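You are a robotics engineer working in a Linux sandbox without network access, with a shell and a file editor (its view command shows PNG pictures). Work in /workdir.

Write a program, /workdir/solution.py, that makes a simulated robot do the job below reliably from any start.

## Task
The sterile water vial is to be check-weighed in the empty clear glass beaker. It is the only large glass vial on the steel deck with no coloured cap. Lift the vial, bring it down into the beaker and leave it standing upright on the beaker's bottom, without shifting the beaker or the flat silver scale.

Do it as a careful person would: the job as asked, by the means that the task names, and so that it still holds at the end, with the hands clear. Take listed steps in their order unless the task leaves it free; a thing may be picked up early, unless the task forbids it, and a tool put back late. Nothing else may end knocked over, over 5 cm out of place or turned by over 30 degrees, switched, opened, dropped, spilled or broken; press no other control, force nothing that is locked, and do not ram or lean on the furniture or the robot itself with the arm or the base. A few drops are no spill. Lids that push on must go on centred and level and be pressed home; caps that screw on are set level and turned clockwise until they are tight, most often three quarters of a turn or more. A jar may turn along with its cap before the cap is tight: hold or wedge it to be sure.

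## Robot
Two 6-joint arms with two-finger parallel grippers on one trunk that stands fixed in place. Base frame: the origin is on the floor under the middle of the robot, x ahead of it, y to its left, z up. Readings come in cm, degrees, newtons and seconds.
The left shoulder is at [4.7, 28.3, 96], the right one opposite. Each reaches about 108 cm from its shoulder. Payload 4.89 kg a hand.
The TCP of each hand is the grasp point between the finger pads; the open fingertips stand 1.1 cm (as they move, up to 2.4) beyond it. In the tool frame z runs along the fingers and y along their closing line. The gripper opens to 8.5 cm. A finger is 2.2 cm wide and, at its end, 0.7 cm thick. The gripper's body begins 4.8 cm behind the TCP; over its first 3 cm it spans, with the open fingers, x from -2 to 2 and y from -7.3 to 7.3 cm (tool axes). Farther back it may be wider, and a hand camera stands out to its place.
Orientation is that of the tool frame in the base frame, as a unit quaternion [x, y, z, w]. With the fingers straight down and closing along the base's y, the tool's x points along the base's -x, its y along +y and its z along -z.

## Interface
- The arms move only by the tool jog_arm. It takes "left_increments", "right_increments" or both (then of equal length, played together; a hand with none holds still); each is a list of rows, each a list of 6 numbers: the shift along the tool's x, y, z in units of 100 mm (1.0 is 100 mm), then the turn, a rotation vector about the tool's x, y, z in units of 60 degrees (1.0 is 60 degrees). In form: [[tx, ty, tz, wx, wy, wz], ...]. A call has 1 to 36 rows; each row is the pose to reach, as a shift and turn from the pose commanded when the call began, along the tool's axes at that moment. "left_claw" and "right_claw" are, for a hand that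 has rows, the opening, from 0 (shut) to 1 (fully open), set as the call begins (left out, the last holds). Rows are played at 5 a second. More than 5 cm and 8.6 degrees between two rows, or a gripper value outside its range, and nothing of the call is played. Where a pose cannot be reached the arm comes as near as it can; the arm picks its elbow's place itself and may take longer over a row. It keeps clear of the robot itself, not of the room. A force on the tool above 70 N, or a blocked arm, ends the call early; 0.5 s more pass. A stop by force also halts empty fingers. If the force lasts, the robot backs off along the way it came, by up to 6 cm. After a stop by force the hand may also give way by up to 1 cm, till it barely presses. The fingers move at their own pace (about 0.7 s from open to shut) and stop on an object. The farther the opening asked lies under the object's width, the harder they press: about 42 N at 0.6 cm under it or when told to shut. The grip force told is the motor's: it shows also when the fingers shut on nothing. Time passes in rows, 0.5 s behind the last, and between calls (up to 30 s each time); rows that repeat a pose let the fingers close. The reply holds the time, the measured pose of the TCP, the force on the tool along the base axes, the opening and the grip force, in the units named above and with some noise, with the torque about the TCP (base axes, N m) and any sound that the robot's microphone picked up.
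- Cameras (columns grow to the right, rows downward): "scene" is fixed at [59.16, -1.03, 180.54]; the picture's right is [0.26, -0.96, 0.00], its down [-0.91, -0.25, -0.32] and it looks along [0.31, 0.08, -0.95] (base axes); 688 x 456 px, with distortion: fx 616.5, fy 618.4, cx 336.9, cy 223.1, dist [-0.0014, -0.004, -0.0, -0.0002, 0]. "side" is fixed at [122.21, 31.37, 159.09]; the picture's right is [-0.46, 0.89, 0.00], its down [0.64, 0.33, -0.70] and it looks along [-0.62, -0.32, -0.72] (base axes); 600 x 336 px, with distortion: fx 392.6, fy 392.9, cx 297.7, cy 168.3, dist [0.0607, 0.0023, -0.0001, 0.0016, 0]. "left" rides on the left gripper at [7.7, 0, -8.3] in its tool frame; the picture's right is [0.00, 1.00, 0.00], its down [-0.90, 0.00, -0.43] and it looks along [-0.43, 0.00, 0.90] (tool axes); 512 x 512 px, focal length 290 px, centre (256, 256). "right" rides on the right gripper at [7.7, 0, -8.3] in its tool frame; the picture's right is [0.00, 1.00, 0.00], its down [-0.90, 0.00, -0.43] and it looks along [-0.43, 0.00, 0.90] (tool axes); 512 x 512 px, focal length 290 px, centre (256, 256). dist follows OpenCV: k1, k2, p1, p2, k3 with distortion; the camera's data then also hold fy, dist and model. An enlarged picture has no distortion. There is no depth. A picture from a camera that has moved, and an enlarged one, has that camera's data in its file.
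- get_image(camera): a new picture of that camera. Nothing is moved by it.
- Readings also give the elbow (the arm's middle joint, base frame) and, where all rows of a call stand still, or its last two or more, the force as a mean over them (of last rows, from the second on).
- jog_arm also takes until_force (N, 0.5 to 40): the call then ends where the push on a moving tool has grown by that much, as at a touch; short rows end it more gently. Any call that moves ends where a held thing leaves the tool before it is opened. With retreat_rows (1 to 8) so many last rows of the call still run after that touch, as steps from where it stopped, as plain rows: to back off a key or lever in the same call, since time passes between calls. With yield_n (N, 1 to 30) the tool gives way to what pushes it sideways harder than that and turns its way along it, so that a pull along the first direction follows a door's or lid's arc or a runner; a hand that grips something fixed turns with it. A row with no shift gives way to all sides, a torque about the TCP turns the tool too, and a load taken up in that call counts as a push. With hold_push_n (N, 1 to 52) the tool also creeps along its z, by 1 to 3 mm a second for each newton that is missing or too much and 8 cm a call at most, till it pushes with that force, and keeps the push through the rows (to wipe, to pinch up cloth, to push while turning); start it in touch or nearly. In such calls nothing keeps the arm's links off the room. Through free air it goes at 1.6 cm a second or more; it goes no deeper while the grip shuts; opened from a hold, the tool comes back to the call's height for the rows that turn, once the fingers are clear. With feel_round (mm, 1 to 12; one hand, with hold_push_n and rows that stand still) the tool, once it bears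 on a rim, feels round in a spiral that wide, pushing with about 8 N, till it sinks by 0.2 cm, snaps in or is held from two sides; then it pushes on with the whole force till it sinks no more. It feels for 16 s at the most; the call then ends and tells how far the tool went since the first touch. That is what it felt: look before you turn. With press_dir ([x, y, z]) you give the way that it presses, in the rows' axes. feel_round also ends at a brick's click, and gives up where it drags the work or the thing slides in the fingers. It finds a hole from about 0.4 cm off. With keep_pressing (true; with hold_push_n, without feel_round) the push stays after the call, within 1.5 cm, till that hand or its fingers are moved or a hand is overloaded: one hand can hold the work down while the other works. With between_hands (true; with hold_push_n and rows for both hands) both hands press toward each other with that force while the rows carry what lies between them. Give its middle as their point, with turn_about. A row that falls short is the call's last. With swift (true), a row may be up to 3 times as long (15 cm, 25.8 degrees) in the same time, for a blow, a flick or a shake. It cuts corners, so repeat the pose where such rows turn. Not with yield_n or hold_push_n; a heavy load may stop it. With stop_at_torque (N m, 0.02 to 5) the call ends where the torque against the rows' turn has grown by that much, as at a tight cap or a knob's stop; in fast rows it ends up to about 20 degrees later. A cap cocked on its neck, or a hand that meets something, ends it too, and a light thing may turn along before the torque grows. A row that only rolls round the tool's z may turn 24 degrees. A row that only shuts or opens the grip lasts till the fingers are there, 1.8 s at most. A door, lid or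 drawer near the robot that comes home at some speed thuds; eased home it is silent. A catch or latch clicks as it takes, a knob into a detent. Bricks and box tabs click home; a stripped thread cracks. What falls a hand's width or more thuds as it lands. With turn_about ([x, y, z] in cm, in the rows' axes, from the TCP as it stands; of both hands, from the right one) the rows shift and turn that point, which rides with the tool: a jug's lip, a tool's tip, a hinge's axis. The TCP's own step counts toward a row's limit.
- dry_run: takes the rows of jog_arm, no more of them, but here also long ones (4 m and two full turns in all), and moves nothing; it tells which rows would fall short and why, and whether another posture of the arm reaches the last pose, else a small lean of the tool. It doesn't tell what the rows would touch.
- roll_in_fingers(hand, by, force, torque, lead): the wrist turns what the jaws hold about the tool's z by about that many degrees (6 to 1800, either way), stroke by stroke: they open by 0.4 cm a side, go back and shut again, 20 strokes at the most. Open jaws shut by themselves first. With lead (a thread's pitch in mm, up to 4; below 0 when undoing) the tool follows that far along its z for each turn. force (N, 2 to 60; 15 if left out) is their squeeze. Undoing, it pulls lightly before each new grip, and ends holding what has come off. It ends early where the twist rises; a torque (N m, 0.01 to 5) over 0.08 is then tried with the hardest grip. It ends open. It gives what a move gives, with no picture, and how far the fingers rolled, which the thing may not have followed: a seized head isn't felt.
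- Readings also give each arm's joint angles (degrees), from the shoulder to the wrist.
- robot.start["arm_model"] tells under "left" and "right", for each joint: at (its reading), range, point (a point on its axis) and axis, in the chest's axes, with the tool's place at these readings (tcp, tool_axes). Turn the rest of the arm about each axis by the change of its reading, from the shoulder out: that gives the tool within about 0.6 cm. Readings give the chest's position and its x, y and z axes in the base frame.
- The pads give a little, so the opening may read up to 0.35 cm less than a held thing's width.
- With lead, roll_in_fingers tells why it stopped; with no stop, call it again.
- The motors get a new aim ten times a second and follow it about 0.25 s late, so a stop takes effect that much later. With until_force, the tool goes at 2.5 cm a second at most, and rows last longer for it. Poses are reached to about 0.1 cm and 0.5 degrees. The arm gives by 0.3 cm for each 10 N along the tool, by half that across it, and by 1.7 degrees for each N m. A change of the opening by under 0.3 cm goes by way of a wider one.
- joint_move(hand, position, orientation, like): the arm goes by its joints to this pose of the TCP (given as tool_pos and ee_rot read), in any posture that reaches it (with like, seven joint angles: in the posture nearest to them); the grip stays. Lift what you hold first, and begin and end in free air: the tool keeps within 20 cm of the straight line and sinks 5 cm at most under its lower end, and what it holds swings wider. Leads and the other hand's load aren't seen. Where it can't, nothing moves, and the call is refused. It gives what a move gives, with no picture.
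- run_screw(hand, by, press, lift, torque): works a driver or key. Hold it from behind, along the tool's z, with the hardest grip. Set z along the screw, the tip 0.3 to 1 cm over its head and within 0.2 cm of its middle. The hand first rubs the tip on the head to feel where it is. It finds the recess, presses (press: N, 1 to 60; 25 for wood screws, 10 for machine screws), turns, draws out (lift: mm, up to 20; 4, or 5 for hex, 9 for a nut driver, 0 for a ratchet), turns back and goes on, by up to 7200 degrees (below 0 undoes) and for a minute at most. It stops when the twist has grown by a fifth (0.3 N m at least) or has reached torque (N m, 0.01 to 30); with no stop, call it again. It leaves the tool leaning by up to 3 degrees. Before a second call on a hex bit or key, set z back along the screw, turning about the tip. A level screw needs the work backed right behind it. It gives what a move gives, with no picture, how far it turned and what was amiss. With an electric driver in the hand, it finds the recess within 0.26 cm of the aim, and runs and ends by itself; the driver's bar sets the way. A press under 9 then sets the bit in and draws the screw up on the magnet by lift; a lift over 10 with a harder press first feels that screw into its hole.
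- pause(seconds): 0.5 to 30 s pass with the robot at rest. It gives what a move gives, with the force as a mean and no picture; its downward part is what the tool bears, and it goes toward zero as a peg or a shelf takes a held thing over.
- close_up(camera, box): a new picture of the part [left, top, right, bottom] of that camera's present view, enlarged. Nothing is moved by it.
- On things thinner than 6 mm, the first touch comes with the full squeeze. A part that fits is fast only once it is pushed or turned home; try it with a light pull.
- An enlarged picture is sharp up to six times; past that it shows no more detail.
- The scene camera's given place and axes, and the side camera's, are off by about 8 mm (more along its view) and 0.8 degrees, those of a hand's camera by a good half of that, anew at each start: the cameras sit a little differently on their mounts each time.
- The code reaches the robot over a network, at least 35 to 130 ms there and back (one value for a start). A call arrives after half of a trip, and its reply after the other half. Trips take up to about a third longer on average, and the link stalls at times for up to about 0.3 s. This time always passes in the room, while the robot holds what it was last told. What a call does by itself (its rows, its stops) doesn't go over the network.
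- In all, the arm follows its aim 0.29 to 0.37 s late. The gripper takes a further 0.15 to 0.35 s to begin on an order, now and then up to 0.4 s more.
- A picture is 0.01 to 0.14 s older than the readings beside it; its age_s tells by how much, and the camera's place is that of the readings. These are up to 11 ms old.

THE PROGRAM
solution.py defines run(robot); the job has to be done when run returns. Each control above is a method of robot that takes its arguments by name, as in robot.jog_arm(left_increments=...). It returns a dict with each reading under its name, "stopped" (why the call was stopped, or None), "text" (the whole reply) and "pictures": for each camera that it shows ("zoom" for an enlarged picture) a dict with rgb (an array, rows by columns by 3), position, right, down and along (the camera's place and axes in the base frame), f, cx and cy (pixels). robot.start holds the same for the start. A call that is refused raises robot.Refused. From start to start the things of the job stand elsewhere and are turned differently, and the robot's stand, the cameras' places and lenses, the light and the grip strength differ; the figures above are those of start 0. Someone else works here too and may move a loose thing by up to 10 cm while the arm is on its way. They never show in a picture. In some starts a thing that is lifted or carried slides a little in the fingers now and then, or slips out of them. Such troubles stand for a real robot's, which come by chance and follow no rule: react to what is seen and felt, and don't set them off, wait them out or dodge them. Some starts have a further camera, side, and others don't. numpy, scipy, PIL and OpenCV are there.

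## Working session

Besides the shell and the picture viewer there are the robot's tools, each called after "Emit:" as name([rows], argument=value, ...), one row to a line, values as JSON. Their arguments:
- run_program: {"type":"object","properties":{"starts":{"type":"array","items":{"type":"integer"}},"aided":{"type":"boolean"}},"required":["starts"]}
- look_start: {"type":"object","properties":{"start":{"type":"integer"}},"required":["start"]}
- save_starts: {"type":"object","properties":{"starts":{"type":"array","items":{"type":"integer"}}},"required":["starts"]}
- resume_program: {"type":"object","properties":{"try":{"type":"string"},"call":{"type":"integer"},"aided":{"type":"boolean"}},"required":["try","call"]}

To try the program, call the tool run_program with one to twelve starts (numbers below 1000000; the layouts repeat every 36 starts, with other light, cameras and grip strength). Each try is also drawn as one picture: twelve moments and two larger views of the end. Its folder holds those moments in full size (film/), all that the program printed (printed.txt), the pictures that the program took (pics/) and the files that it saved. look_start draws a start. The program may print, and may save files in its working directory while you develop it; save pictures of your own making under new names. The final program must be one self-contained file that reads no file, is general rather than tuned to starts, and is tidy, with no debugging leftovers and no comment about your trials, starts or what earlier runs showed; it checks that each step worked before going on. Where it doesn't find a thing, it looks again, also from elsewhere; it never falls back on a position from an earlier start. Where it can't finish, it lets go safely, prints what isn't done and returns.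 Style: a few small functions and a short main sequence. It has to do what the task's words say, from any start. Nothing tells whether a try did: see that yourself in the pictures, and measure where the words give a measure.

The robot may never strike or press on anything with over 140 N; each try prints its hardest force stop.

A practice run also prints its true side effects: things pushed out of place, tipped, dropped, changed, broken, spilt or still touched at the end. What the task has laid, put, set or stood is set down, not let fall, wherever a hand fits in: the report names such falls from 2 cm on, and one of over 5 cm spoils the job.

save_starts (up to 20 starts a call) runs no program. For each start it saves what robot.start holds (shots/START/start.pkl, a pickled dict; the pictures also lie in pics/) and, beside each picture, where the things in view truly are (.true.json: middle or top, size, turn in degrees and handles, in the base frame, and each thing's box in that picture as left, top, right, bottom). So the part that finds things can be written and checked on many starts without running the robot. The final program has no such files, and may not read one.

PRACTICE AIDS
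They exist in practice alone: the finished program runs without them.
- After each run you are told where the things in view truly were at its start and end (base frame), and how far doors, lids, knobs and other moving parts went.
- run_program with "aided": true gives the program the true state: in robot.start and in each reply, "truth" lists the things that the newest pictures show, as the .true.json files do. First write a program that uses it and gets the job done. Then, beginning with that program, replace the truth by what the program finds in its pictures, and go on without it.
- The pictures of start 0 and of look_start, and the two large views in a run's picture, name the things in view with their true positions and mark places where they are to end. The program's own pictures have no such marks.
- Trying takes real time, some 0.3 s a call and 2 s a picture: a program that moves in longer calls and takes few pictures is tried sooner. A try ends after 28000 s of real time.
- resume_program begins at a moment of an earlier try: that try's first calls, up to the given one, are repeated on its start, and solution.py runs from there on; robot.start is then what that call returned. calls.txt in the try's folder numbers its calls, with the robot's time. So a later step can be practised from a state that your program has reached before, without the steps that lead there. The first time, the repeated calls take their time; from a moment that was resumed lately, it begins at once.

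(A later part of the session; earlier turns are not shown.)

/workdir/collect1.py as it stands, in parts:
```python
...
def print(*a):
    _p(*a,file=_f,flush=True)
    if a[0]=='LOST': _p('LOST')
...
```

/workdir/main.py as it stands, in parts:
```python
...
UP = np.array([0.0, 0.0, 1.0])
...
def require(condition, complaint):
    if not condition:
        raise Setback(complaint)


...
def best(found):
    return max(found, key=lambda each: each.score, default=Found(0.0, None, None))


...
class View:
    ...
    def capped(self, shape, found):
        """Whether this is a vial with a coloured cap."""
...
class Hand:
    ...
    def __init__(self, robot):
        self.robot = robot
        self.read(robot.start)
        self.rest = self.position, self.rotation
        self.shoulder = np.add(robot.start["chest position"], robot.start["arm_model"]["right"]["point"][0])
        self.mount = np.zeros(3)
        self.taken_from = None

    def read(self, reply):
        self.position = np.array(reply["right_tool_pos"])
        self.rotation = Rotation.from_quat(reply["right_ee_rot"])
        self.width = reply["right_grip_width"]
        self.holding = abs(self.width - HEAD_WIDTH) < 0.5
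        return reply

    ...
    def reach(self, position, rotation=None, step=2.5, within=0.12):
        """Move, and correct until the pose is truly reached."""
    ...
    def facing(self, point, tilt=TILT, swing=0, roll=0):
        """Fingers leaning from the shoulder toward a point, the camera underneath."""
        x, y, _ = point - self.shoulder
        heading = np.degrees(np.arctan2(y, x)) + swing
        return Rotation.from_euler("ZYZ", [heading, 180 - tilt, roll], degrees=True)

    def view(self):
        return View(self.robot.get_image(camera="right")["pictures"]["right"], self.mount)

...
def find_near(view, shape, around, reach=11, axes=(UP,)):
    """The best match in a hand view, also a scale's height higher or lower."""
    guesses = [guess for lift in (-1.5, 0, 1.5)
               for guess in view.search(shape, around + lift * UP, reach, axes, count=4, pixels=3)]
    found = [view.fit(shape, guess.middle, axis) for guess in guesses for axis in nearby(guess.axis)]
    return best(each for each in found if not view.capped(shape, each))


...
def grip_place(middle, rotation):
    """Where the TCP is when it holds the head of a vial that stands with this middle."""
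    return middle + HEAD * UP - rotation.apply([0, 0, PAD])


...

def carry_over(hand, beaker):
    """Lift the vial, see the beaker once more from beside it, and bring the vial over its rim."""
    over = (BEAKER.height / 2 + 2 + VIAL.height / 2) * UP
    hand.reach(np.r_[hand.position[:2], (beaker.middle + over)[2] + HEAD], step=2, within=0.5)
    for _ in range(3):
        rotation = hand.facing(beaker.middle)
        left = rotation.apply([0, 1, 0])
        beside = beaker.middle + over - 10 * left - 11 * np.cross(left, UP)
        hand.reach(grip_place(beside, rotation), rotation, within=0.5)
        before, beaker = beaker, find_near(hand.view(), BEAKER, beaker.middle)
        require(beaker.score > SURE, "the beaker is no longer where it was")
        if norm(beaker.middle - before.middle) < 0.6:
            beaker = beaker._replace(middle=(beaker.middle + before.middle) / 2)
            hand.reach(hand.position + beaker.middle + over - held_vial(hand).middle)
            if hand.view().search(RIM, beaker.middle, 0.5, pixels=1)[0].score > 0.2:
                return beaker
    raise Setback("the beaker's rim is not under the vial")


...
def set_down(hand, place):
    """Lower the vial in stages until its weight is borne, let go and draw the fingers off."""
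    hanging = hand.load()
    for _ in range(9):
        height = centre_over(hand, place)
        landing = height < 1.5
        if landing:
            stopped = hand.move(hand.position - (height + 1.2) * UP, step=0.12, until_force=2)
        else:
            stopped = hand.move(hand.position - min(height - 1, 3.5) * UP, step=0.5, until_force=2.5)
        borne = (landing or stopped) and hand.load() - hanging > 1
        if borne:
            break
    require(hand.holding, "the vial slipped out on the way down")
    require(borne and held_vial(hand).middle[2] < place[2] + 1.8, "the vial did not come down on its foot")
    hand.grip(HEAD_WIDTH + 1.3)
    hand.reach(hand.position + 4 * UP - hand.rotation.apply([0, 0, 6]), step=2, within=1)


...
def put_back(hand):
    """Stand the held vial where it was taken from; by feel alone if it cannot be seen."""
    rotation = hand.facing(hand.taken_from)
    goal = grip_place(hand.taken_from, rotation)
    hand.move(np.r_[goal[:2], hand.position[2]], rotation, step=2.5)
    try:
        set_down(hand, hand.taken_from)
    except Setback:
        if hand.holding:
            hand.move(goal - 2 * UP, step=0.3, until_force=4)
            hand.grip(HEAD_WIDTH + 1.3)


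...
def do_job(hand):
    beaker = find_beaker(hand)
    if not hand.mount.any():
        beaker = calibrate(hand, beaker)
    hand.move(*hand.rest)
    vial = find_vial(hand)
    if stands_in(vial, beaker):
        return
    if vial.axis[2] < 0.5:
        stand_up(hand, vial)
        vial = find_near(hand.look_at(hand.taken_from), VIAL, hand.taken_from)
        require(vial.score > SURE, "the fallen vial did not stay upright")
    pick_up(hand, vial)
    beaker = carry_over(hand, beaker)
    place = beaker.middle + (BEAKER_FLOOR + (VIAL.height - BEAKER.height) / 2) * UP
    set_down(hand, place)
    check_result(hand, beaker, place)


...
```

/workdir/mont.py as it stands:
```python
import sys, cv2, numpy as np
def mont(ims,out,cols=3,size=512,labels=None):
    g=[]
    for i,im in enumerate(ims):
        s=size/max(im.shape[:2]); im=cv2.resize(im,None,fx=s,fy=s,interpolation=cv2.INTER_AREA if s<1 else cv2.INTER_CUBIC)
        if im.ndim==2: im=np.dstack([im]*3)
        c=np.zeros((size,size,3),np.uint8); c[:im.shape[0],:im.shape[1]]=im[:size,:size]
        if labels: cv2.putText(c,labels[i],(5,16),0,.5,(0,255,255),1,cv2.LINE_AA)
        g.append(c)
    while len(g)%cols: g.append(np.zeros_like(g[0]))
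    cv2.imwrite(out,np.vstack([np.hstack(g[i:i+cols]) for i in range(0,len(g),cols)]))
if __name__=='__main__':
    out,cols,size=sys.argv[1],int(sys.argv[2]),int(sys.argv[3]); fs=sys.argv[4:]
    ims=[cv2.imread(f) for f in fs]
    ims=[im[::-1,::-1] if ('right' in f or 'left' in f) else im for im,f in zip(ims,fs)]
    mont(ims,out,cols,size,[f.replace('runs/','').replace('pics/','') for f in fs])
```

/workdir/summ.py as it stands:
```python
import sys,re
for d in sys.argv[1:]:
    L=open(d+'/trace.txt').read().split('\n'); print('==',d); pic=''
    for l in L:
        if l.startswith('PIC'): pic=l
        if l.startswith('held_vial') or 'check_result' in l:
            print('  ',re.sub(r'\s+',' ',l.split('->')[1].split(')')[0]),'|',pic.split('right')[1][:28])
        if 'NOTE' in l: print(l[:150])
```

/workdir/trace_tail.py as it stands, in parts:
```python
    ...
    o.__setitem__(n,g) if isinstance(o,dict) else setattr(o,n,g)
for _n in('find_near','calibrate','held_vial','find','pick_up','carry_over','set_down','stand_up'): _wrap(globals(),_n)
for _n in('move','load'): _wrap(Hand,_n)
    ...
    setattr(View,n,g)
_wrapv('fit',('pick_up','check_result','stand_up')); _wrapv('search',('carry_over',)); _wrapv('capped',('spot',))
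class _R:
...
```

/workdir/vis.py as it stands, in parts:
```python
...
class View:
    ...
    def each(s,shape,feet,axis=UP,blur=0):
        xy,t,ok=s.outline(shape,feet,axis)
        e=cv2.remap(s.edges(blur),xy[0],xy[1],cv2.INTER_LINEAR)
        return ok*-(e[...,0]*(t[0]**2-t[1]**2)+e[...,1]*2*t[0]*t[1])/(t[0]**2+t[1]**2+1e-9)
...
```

```bash
cd /workdir && sed -n '/^pick_up/,$p' runs/009_start18/trace.txt | head -60 | cut -c1-200; echo; sed -n '/^pick_up/,$p' runs/009_start88/trace.txt | head -12 | cut -c1-220; python3 summ.py runs/009_start{16,19,54,55,88}; sed -n 20,32p runs/009_start18/calls.txt; ls runs/009_start18/film
```

```text
pick_up F(0.67 [74.38 -1.25 83.58] )  -> None 
   NOTE heard: crash
move [ 73.68  -1.57 101.87] R[ 30. 122.  -0.]  -> stopped in row 8 (right hand): the held thing left the tool; the commanded pose is now the measured one [ 73.77  -1.6  101.72] 0.0 
move [ 73.77  -1.6  104.  ] {'step': 2} -> None [ 73.65  -1.59 103.94] 0.0 
move [ 52.17 -20.51 113.92] R[ -0. 180.   0.]  -> None [ 52.15 -20.67 113.78] 0.0 
PIC 11 scene ([730.2, 5.7, -5999.2], 81) ([85.8, 15.2, 84.5], 0)
   spot capped beaker F(0.75 [86.41 15.82 87.19] ) -> False
move [81.37 12.79 99.08] R[ 36. 145.   0.] {'right_claw': 1} -> None [81.16 12.84 99.12] 8.51 
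PIC 13 right ([730.2, 5.7, -5999.2], 81) ([85.8, 15.2, 84.5], 0)
find_near beaker [86.81 16.74 84.25]  -> F(0.90 [85.74 15.   84.62] ) 
find beaker [[6.25 [[0. 0. 1.]]]]  -> F(0.90 [85.74 15.   84.62] ) 1.4s
move [ 52.17 -20.51 113.92] R[ -0. 180.   0.]  -> None [ 52.53 -20.56 113.97] 8.51 
PIC 14 scene ([730.2, 5.7, -5999.2], 81) ([85.8, 15.2, 84.5], 0)
PIC 25 scene ([730.2, 5.7, -5999.2], 81) ([85.8, 15.2, 84.5], 0)
PIC 36 side ([730.2, 5.7, -5999.2], 81) ([85.8, 15.2, 84.5], 0)
   spot capped vial F(0.66 [105.38  -2.29  85.49] ) -> True
   spot capped vial F(0.53 [106.59   4.93  84.84] ) -> True
PIC 47 side ([730.2, 5.7, -5999.2], 81) ([85.8, 15.2, 84.5], 0)
move [ 82.65   5.45 109.41] R[ 32. 160.   0.] {'right_claw': 1} -> None [ 82.47   5.58 109.24] 8.51 
PIC 58 right ([730.2, 5.7, -5999.2], 81) ([85.8, 15.2, 84.5], 0)
find_near vial [90.   10.   83.35]  -> F(0.42 [82.57 10.88 95.22] ) 
move [ 87.54  -9.   109.41] R[ 22. 160.   0.] {'right_claw': 1} -> None [ 87.78  -9.14 109.4 ] 8.51 
PIC 59 right ([730.2, 5.7, -5999.2], 81) ([85.8, 15.2, 84.5], 0)
find_near vial [90.   -8.   83.35]  -> F(0.35 [99.78 -4.6  86.56] ) 
move [ 87.39 -26.5  109.41] R[ 11. 160.   0.] {'right_claw': 1} -> None [ 87.34 -26.6  109.43] 8.51 
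PIC 60 right ([730.2, 5.7, -5999.2], 81) ([85.8, 15.2, 84.5], 0)
find_near vial [ 90.   -26.    83.35]  -> F(0.35 [105.98 -38.7   79.19] ) 
move [ 87.35 -43.94 109.41] R[ -1. 160.   0.] {'right_claw': 1} -> None [ 87.41 -44.11 109.35] 8.51 
PIC 61 right ([730.2, 5.7, -5999.2], 81) ([85.8, 15.2, 84.5], 0)
find_near vial [ 90.   -44.    83.35]  -> F(0.34 [108.17 -35.29  75.37] ) 
move [ 83.56   6.01 106.48] R[ 32. 160.   0.] {'right_claw': 1} -> None [ 83.67   6.36 106.42] 8.51 
PIC 62 right ([730.2, 5.7, -5999.2], 81) ([85.8, 15.2, 84.5], 0)
find_near vial [90.   10.   80.42]  -> F(0.45 [104.17  -1.71  82.32] [-0.99  0.14  0.  ]) 10.0s
move [ 87.54  -9.   106.48] R[ 22. 160.   0.] {'right_claw': 1} -> None [ 87.56  -9.18 106.39] 8.51 
PIC 63 right ([730.2, 5.7, -5999.2], 81) ([85.8, 15.2, 84.5], 0)
find_near vial [90.   -8.   80.42]  -> F(0.35 [105.25  -1.94  81.37] [-0.94 -0.34  0.  ]) 14.4s
move [ 87.39 -26.5  106.48] R[ 11. 160.   0.] {'right_claw': 1} -> None [ 87.47 -26.27 106.83] 8.51 
PIC 64 right ([730.2, 5.7, -5999.2], 81) ([85.8, 15.2, 84.5], 0)
find_near vial [ 90.   -26.    80.42]  -> F(0.36 [109.25 -27.7   81.07] [0. 1. 0.]) 11.3s
move [ 87.35 -43.94 106.48] R[ -1. 160.   0.] {'right_claw': 1} -> None [ 87.33 -44.16 106.16] 8.51 
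PIC 65 right ([730.2, 5.7, -5999.2], 81) ([85.8, 15.2, 84.5], 0)
find_near vial [ 90.   -44.    80.42]  -> F(0.38 [110.73 -36.21  69.38] [ 0.17 -0.98  0.  ]) 11.6s
move [ 87.33 -44.16 106.16] {'step': 2} -> None [ 87.33 -44.13 106.16] 8.51 
move [ 52.17 -20.51 113.92] R[ -0. 180.   0.]  -> None [ 52.11 -20.39 114.16] 8.51 
PIC 66 scene ([730.2, 5.7, -5999.2], 81) ([85.8, 15.2, 84.5], 0)
   spot capped beaker F(0.75 [86.41 15.82 87.19] ) -> False
move [81.37 12.79 99.08] R[ 36. 145.   0.] {'right_claw': 1} -> None [81.3  12.86 99.05] 8.51 
PIC 68 right ([730.2, 5.7, -5999.2], 81) ([85.8, 15.2, 84.5], 0)
find_near beaker [86.81 16.74 84.25]  -> F(0.91 [85.73 14.95 84.59] ) 
find beaker [[6.25 [[0. 0. 1.]]]]  -> F(0.91 [85.73 14.95 84.59] ) 1.4s
move [ 52.17 -20.51 113.92] R[ -0. 180.   0.]  -> None [ 52.16 -20.9  113.71] 8.51 
PIC 69 scene ([730.2, 5.7, -5999.2], 81) ([85.8, 15.2, 84.5], 0)
PIC 80 scene ([730.2, 5.7, -5999.2], 81) ([85.8, 15.2, 84.5], 0)
PIC 91 side ([730.2, 5.7, -5999.2], 81) ([85.8, 15.2, 84.5], 0)
   spot capped vial F(0.66 [105.38  -2.29  85.49] ) -> True
   spot capped vial F(0.53 [106.59   4.93  84.84] ) -> True
PIC 102 side ([730.2, 5.7, -5999.2], 81) ([85.8, 15.2, 84.5], 0)
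move [ 82.65   5.45 109.41] R[ 32. 160.   0.] {'right_claw': 1} -> None [ 82.82   5.64 109.3 ] 8.51 
PIC 113 right ([730.2, 5.7, -5999.2], 81) ([85.8, 15.2, 84.5], 0)
find_near vial [90.   10.   83.35]  -> F(0.43 [82.66 10.87 95.25] ) 

pick_up F(0.62 [ 98.97 -34.92  84.  ] )  -> None 
move [ 97.73 -34.96 102.32] R[  4. 122.  -0.]  -> stopped in row 8 (right hand): the held thing left the tool; the commanded pose is now the measured one [ 97.78 -34.96 100.13] 0.0 
move [ 97.78 -34.96 104.  ] {'step': 2} -> None [ 97.78 -34.93 103.88] 0.0 
move [ 43.34 -35.54 121.  ] R[ -0. 180.   0.]  -> None [ 43.21 -35.64 120.98] 0.0 
PIC 14 scene ([99.2, -34.6, 83.3], 0) ([90.8, 10.2, 84.5], 0)
   spot capped beaker F(0.76 [92.    9.68 82.21] ) -> False
move [85.65  6.15 99.08] R[ 31. 145.   0.] {'right_claw': 1} -> None [85.68  6.28 99.11] 8.52 
PIC 16 right ([99.2, -34.6, 83.3], 0) ([90.8, 10.2, 84.5], 0)
find_near beaker [91.4   9.62 84.25]  -> F(0.90 [90.49  9.68 85.29] ) 
find beaker [[6.25 [[0. 0. 1.]]]]  -> F(0.90 [90.49  9.68 85.29] ) 0.8s
move [ 43.34 -35.54 121.  ] R[ -0. 180.   0.]  -> None [ 43.21 -35.65 120.85] 8.52 
PIC 17 scene ([99.2, -34.6, 83.3], 0) ([90.8, 10.2, 84.5], 0)
== runs/009_start16
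    F(0.64 [86.65 -4.62 96.75] [-0.06 -0.04 1. ] |  ([86.9, -4.4, 96.5], 2) ([9
    F(0.76 [90.61 9.6 97.13] [-0.03 -0.02 1. ] |  ([90.9, 9.9, 96.9], 1) ([90
    F(0.71 [90.67 9.58 93.64] [-0.03 -0.02 1. ] |  ([90.9, 9.9, 93.4], 1) ([90
    F(0.63 [90.68 9.56 90.22] [-0.03 -0.02 1. ] |  ([91.0, 9.9, 90.0], 1) ([90
    F(0.58 [90.79 9.6 86.82] [-0.03 -0.02 1. ] |  ([91.0, 9.9, 86.6], 1) ([90
    F(0.60 [90.65 9.49 85.82] [-0.03 -0.02 1. ] |  ([91.0, 9.8, 85.6], 1) ([90
    F(0.57 [90.66 9.52 85.93]  |  ([91.1, 9.9, 85.5], 0) ([90
== runs/009_start19
    F(0.69 [86.16 -4.57 97.79] [0. 0. 1.] |  ([86.7, -4.3, 97.2], 0) ([9
    F(0.75 [90.43 9.51 97.28] [0. 0. 1.] |  ([90.9, 9.8, 96.7], 0) ([90
    F(0.71 [90.58 9.63 93.79] [0. 0. 1.] |  ([91.1, 10.0, 93.2], 0) ([9
    F(0.64 [90.52 9.5 90.41] [0. 0. 1.] |  ([91.1, 9.9, 89.8], 0) ([90
    F(0.61 [90.65 9.61 87.14] [-0.03 -0.02 1. ] |  ([91.2, 9.9, 86.5], 0) ([90
    F(0.59 [90.52 9.52 86.19] [0. 0. 1.] |  ([91.1, 9.9, 85.6], 0) ([90
    F(0.59 [90.41 9.44 86.3 ]  |  ([91.1, 9.9, 85.5], 0) ([90
== runs/009_start54
    F(0.69 [82.38 0.47 96.95] [-0.03 -0.02 1. ] |  ([82.9, 0.6, 96.6], 0) ([85
    F(0.76 [85.51 14.83 97.05] [-0.03 -0.02 1. ] |  ([86.1, 15.0, 96.7], 0) ([8
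    F(0.76 [85.64 14.91 93.58] [-0.03 -0.02 1. ] |  ([86.1, 15.1, 93.3], 0) ([8
    F(0.65 [85.6 14.88 90.04] [-0.03 -0.02 1. ] |  ([86.1, 15.0, 89.7], 0) ([8
    F(0.58 [85.6 14.89 87. ] [-0.03 -0.02 1. ] |  ([86.1, 15.0, 86.6], 0) ([8
    F(0.57 [85.63 14.9 85.88] [-0.03 -0.02 1. ] |  ([86.1, 15.1, 85.6], 0) ([8
    F(0.53 [85.53 14.77 86.02]  |  ([86.2, 15.0, 85.5], 0) ([8
== runs/009_start55
    F(0.67 [86.35 -4.38 97.38] [-0.03 -0.02 1. ] |  ([86.9, -4.3, 96.9], 1) ([9
    F(0.74 [90.6 9.82 97.11] [0. 0. 1.] |  ([91.2, 10.0, 96.7], 1) ([9
    F(0.71 [90.7 9.63 93.47] [0. 0. 1.] |  ([91.3, 9.8, 93.0], 1) ([90
    F(0.71 [90.44 9.81 93.43] [0. 0. 1.] |  ([91.1, 10.0, 93.0], 1) ([9
    F(0.64 [90.63 10.08 89.99] [-0.03 -0.02 1. ] |  ([91.1, 10.1, 89.6], 1) ([9
    F(0.65 [90.55 10.04 87.03] [-0.03 -0.02 1. ] |  ([91.0, 10.1, 86.6], 1) ([9
    F(0.58 [90.52 9.9 86.02] [0. 0. 1.] |  ([91.2, 10.1, 85.6], 1) ([9
    F(0.60 [90.45 9.77 86.16]  |  ([91.2, 10.1, 85.5], 0) ([9
== runs/009_start88
    F(0.71 [86.1 -4.78 97.38] [-0.03 -0.02 1. ] |  ([86.6, -4.4, 96.8], 1) ([9
    F(0.80 [90.49 9.58 97.34] [-0.03 -0.02 1. ] |  ([91.0, 9.9, 96.8], 1) ([90
    F(0.78 [90.53 9.66 93.87] [-0.03 -0.02 1. ] |  ([91.1, 10.0, 93.3], 1) ([9
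    F(0.71 [90.57 9.72 90.31] [-0.03 -0.02 1. ] |  ([91.1, 10.1, 89.7], 1) ([9
    F(0.68 [90.51 9.74 87.18] [-0.03 -0.02 1. ] |  ([91.1, 10.1, 86.6], 1) ([9
    F(0.65 [90.57 9.72 86.16] [-0.03 -0.02 1. ] |  ([91.1, 10.1, 85.6], 1) ([9
    F(0.60 [90.58 9.7 86.23]  |  ([91.2, 10.2, 85.5], 0) ([9
20 27.4 s get_image
21 28.6 s jog_arm
22 30.6 s jog_arm
23 33.1 s jog_arm
24 34.4 s jog_arm
25 37.1 s jog_arm
26 37.2 s get_image
27 38.2 s close_up
28 41.6 s jog_arm
29 41.6 s get_image
30 45.3 s jog_arm
31 45.4 s get_image
32 46.2 s close_up
00_0s.png
01_18s.png
02_45s.png
03_92s.png
04_144s.png
05_171s.png
06_267s.png
07_302s.png
08_384s.png
09_446s.png
10_545s.png
11_633s.png
```

View /workdir/runs/009_start18/film.png

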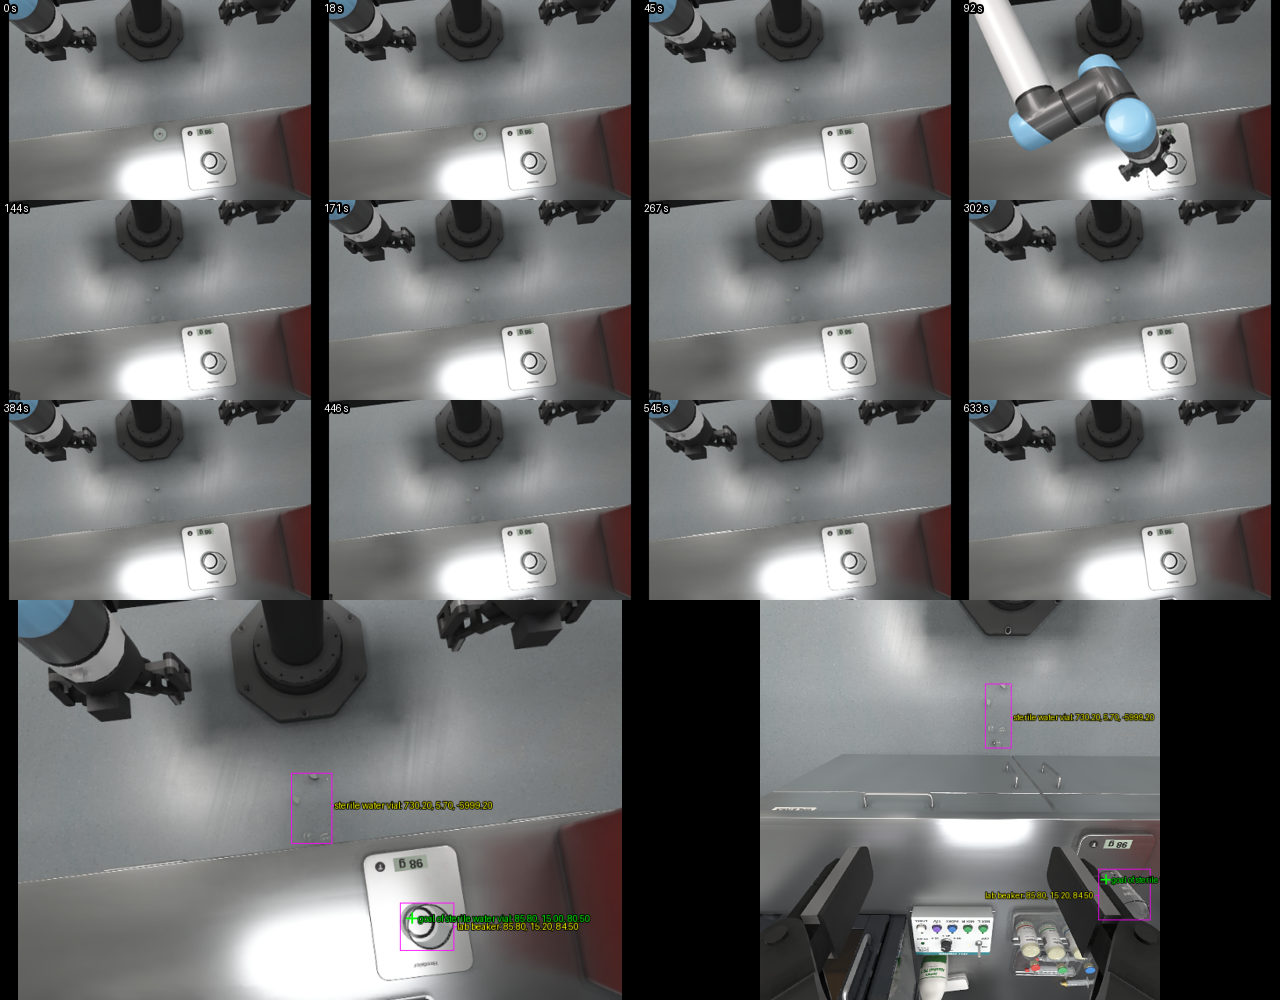

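```bash
cd /workdir && for d in runs/009_start{16,19,54,55,88} runs/008_start{8,9,10}; do echo == $d; grep -E '^calibrate|^carry_over|search rim' $d/trace.txt | sed 's/.*->//' | tr '\n' ' '; grep -E '^find_near beaker' $d/trace.txt | tail -1 | sed 's/.*->//'; done; cat vis.py | head -30; cat data.py | head -30
```

```text
== runs/009_start16
 F(0.85 [90.71  9.79 84.81] ) [ 0.22 -0.15  0.25] 0.8s  [F(0.48 [90.85  9.86 84.82] )]  F(0.85 [90.68  9.75 84.82] ) 1.3s  F(0.85 [90.64  9.72 84.83] ) 
== runs/009_start19
 F(0.90 [90.6   9.73 85.08] ) [-0.32  0.45 -0.51] 0.8s  [F(0.49 [90.55  9.71 85.11] )]  F(0.77 [90.43  9.59 85.11] ) 1.3s  F(0.77 [90.26  9.45 85.14] ) 
== runs/009_start54
 F(0.89 [85.62 14.87 84.92] ) [ 0.64  0.19 -0.12] 0.8s  [F(0.47 [85.56 15.06 84.93] )]  F(0.92 [85.58 14.87 84.93] ) 1.4s  F(0.92 [85.54 14.87 84.94] ) 
== runs/009_start55
 F(0.85 [90.62  9.92 84.96] ) [ 0.11  0.58 -0.98] 0.8s  [F(0.49 [90.49 10.   84.99] )]  F(0.83 [90.55  9.85 84.99] ) 1.3s  F(0.83 [90.49  9.78 85.02] ) 
== runs/009_start88
 F(0.89 [90.67  9.69 85.07] ) [-0.03  0.36 -0.62] 0.8s  [F(0.49 [90.53  9.72 85.18] )]  F(0.88 [90.47  9.59 85.18] ) 1.3s  F(0.88 [90.44  9.49 85.08] ) 
== runs/008_start8
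 F(0.78 [85.55  9.79 85.05] ) [-0.29  0.41 -1.02] 0.6s  [F(0.57 [85.51  9.77 85.12] )]  F(0.74 [85.15  9.34 85.12] ) 2.4s  F(0.74 [85.17  9.34 85.11] ) 
== runs/008_start9
 F(0.85 [95.6  14.84 84.69] ) [0.42 0.23 0.24] 0.6s  [F(0.41 [95.87 14.87 84.67] )]  F(0.83 [95.62 14.77 84.67] ) 2.2s  F(0.83 [95.65 14.69 84.66] ) 
== runs/008_start10
 F(0.89 [95.6  14.86 84.78] ) [-0.03 -0.21 -0.91] 0.6s  [F(0.60 [95.69 14.88 84.8 ] )]  F(0.88 [95.63 14.82 84.8 ] ) 2.2s  F(0.88 [95.66 14.78 84.83] ) 
import cv2, numpy as np
from scipy.optimize import minimize
from scipy.spatial.transform import Rotation as Rot
UP=np.array([0.,0.,1.])
def turned_shape(walls, rings, spacing=0.5):
    rows=[]
    for (r0,z0),(r1,z1) in walls:
        n=max(2,round(np.hypot(r1-r0,z1-z0)/spacing*1.5))
        for k in (np.arange(n)+.5)/n:
            rows+=[(r0+k*(r1-r0),z0+k*(z1-z0),0,side,(r1-r0)/(z1-z0)) for side in(-1,1)]
    for r,z,arc,n in rings:
        rows+=[(r,z,a,0,0) for a in np.radians(arc)*((np.arange(n)+.5)/n-.5)]
    return np.array(rows,np.float32).T
VW=[((2.42,.4),(2.42,7.2)),((2.12,7.8),(.97,8.85)),((.85,9.1),(.85,9.7)),((1.04,9.8),(1.04,10.6))]
VR=[(.97,10.68,360,20),(.42,10.72,360,10),(1.0,9.78,150,5),(2.2,7.13,360,24),(2.2,.7,360,16),(2.42,6.42,150,8),(2.42,1.56,150,8),(2.1,.3,140,8),(2.38,.2,140,8)]
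BW=[((3.41,.6),(3.41,8.8))]
BR=[(3.47,9.42,360,48),(2.62,.08,360,30),(2.19,.08,360,30),(3.2,.2,140,10)]
VIAL=turned_shape(VW,VR); BEAKER=turned_shape(BW,BR,.7)
class View:
    def __init__(s,pic):
        s.rgb=pic['rgb']; s.f=pic['f']; s.c=np.array([pic['cx'],pic['cy']])
        if 'dist' in pic:
            K=lambda fy: np.array([[s.f,0,s.c[0]],[0,fy,s.c[1]],[0,0,1]])
            s.rgb=cv2.undistort(s.rgb,K(pic['fy']),np.array(pic['dist'],float),None,K(s.f))
        s.eye=np.array(pic['position'],float); s.axes=np.array([pic['right'],pic['down'],pic['along']])
        s.cache={}
    def pixel(s,P):
        q=(P-s.eye)@s.axes.T
        return s.c-.5+s.f*q[...,:2]/q[...,2:]
    def edges(s,blur,sig=.8,eps=.006,wide=3.):
import pickle,glob,re,numpy as np
def load(pat='runs/00[34]*/log.pkl'):
    D={}
    for f in glob.glob(pat):
        D[int(re.search(r'start(\d+)',f).group(1))]={e['tag']:e for e in pickle.load(open(f,'rb'))}
    return dict(sorted(D.items()))
def tv(e): t=e['truth']['sterile water vial']; return np.array(t['centre'])-[0,0,5.3]
def tb(e): t=e['truth']['lab beaker']; c=t['centre']; return np.array([round((c[0]-.76)/5)*5+.76,round(c[1]/5)*5-.03,79.8])
```

```bash
cd /workdir && cat > rel.py <<'E'
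import glob,re,sys,numpy as np
np.set_printoptions(precision=2,suppress=True)
num=lambda s:np.array([float(x) for x in re.findall(r'-?\d+\.?\d*',s)])
R=[]
for f in sorted(sum((glob.glob(p+'/trace.txt') for p in sys.argv[1:]),[])):
    L=open(f).read().split('\n')
    k=[i for i,l in enumerate(L) if 'search rim' in l]
    if not k: continue
    k=k[-1]
    bes=num([l for l in L[:k] if l.startswith('find_near beaker')][-1].split('->')[1])[1:4]
    cal=num([l for l in L[:k] if l.startswith('calibrate')][-1].split('->')[1])[1:4]
    e=[];ln=[]
    for i in range(k,len(L)):
        if L[i].startswith('held_vial'):
            t=num(L[i-1].split('right')[1]); v=num(L[i].split('->')[1])
            if len(t)<7: continue
            e.append(v[1:4]-t[:3]); b=t[4:7]; ln.append((np.degrees(np.hypot(v[4],v[5]))*np.sign(v[4]),t[3]))
    if not e: continue
    b=np.array([round((b[0]-.76)/5)*5+.76,round(b[1]/5)*5-.03,84.55]); e=np.mean(e,0)
    R.append(np.r_[e,bes-b-e,cal-b-e]); print(f[5:-10].ljust(13),e,bes-b-e,cal-b-e,np.mean(ln,0))
R=np.array(R); print(R.mean(0)); print(R.std(0))
E
python3 rel.py 'runs/00[5-9]*'
```

```text
005_start18   [-0.15 -0.04  0.05] [ 0.15 -0.04  0.22] [0.14 0.02 0.06] [-2.07  1.  ]
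005_start45   [-0.19 -0.18  0.15] [-0.07 -0.1   0.1 ] [-0.    0.17  0.09] [0. 1.]
005_start52   [-0.06 -0.04  0.11] [ 0.13 -0.18 -0.03] [ 0.07 -0.07 -0.06] [0. 0.]
006_start12   [-0.12 -0.3   0.07] [0.07 0.04 0.01] [0.03 0.13 0.01] [-2.07  0.  ]
006_start14   [-0.13 -0.27  0.17] [ 0.11 -0.04  0.08] [0.1  0.08 0.02] [-1.03  1.  ]
006_start19   [-0.05 -0.09  0.13] [ 0.02 -0.15 -0.05] [-0.02 -0.05 -0.07] [0. 0.]
007_start12   [-0.05 -0.25  0.03] [-0.02 -0.12  0.14] [-0.02  0.08  0.05] [-2.07  1.  ]
007_start14   [-0.18 -0.28  0.23] [ 0.05 -0.06  0.09] [0.14 0.07 0.02] [0. 1.]
007_start19   [-0.03 -0.08  0.19] [-0.01 -0.17 -0.08] [-0.08 -0.1  -0.07] [3.34 3.67]
008_start10   [-0.28 -0.28 -0.04] [0.18 0.09 0.32] [0.12 0.17 0.27] [-2.07  1.  ]
008_start11   [-0.16 -0.27  0.16] [ 0.09 -0.    0.12] [0.11 0.13 0.07] [0. 0.]
008_start13   [-0.22 -0.21 -0.07] [0.18 0.08 0.3 ] [0.07 0.08 0.17] [-2.07  0.  ]
008_start16   [ 0.02 -0.19 -0.03] [-0.01 -0.    0.13] [-0.05  0.03  0.12] [2.65 3.  ]
008_start17   [-0.2  -0.31  0.16] [0.06 0.01 0.02] [ 0.12  0.11 -0.03] [-2.07  1.  ]
008_start18   [-0.16 -0.01  0.03] [0.24 0.07 0.1 ] [0.16 0.   0.06] [0. 2.]
008_start8    [-0.59 -0.36  0.54] [ 0.   -0.27  0.02] [ 0.38  0.18 -0.04] [0. 0.]
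008_start9    [-0.18 -0.08  0.19] [ 0.07 -0.2  -0.08] [ 0.02 -0.05 -0.05] [0. 0.]
009_start16   [-0.28 -0.31  0.23] [0.16 0.06 0.05] [0.23 0.13 0.03] [-2.07  1.  ]
009_start19   [-0.54 -0.35  0.6 ] [ 0.04 -0.17 -0.01] [ 0.38  0.11 -0.07] [-0.41  0.  ]
009_start54   [-0.5  -0.16  0.33] [0.28 0.06 0.06] [0.36 0.06 0.04] [-2.07  0.  ]
009_start55   [-0.58 -0.14  0.43] [ 0.31 -0.05  0.04] [ 0.44  0.09 -0.02] [-0.69  1.  ]
009_start88   [-0.55 -0.36  0.57] [ 0.23 -0.12 -0.04] [ 0.46  0.08 -0.05] [-2.07  1.  ]
[-0.24 -0.21  0.19  0.1  -0.06  0.07  0.14  0.07  0.03]
[0.19 0.11 0.19 0.1  0.1  0.11 0.16 0.08 0.08]
```

```bash
cd /workdir && ls shots; python3 mont.py v/all.png 5 380 $(for i in $(seq 0 19); do ls shots/$i/pics/*scene.png | head -1; done)
```

```text
0
1
10
11
12
13
14
15
16
17
18
19
2
3
4
5
6
7
8
9
```

View /workdir/v/all.png

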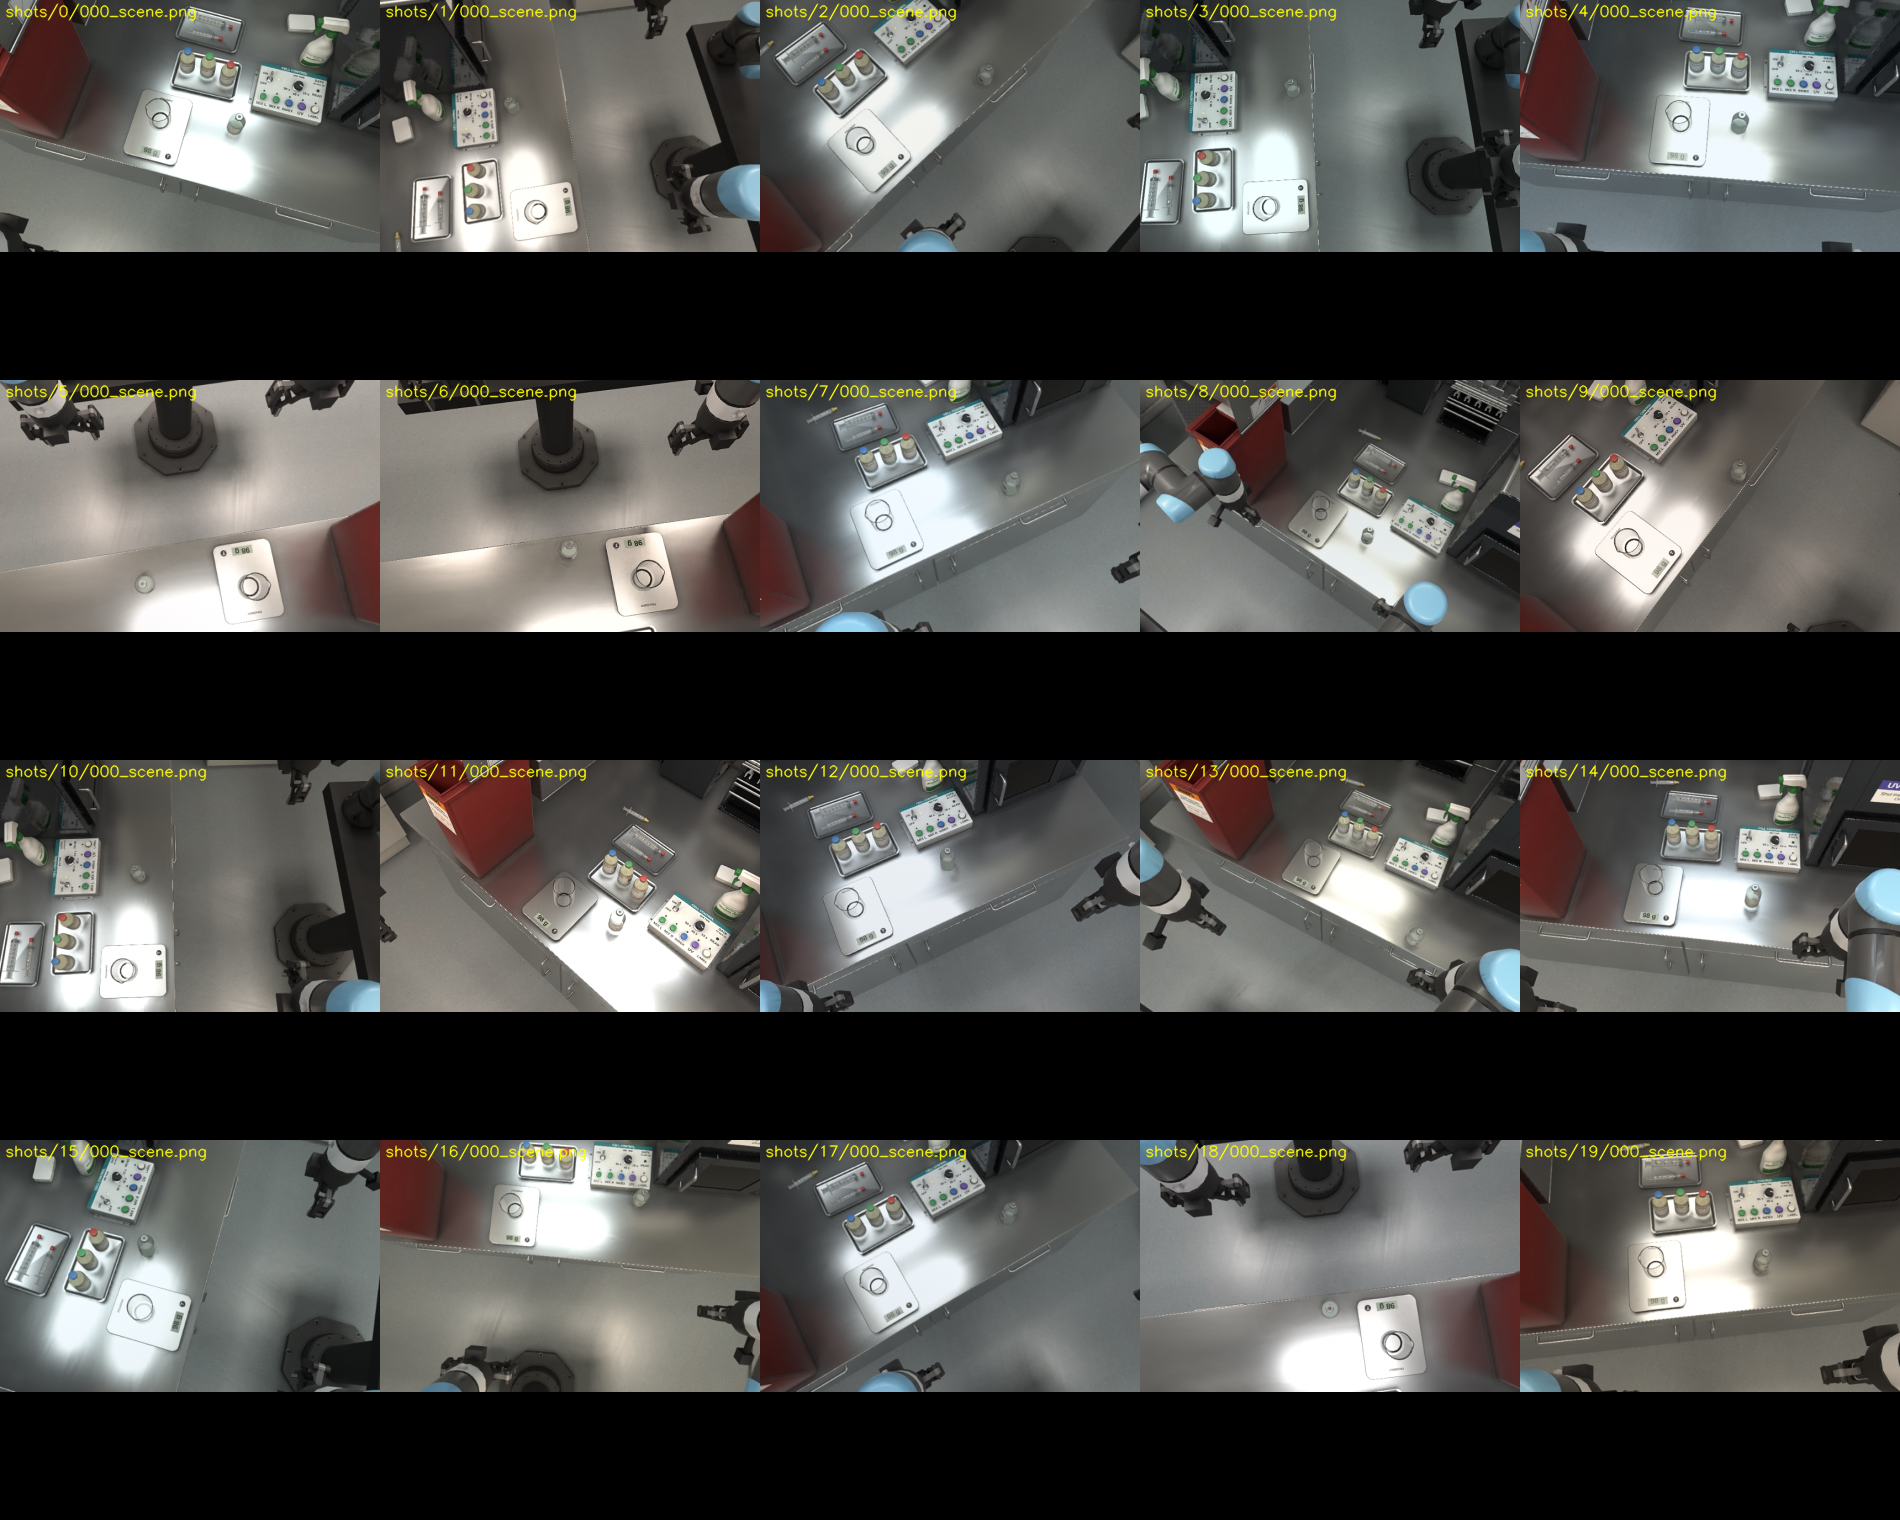

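```bash
cd /workdir && python3 - <<'E'
s=open('main.py').read()
def rep(a,b):
    global s
    assert s.count(a)>=1,a
    s=s.replace(a,b)
rep('''def carry_over(hand, beaker):
    """Lift the vial, see the beaker once more from beside it, and bring the vial over its rim."""
''','''def carry_to_scale(hand, beaker):
    """Carry the vial low over the deck to an open place beside the scale, away from the edge."""
    aside = np.copysign(21, hand.free_place[1] - beaker.middle[1])
    hand.reach(hand.position + 3 * UP, step=1.5, within=0.5)
    hand.free_place = np.r_[beaker.middle[:2] + [0, aside], hand.free_place[2]]
    rotation = hand.facing(hand.free_place)
    hand.reach(grip_place(hand.free_place + 3 * UP, rotation), rotation, step=2, within=0.5)
    require(hand.holding, "the vial slipped out on the way")


def bring_over(hand, beaker):
    """Raise the vial, see the beaker once more from beside it, and bring the vial over its rim."""
''')
rep("            beaker = beaker._replace(middle=(beaker.middle + before.middle) / 2)\n","")
rep("if norm(beaker.middle - before.middle) < 0.6:","if norm(beaker.middle - before.middle) < 1:")
rep("    beaker = carry_over(hand, beaker)\n","    carry_to_scale(hand, beaker)\n    beaker = bring_over(hand, beaker)\n")
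rep("taken_from","free_place")
rep("self.free_place = None","self.free_place = None  # where the held vial can be stood on the deck")
rep('"""Stand the held vial where it was taken from; by','"""Stand the held vial on the deck; by')
rep("hand.position - (height + 1.2) * UP","hand.position - (max(height, 0) + 1.2) * UP")
rep("    return best(each for each in found if not view.capped(shape, each))","    return best(each for each in found\n                if abs(each.middle[2] - around[2]) < 4 and not view.capped(shape, each))")
open('main.py','w').write(s)
t=open('trace_tail.py').read().replace("'carry_over','set_down'","'carry_to_scale','bring_over','set_down'").replace("('carry_over',)","('bring_over',)")
open('trace_tail.py','w').write(t)
E
cat main.py trace_tail.py > solution.py
```

```text
(no output)
```

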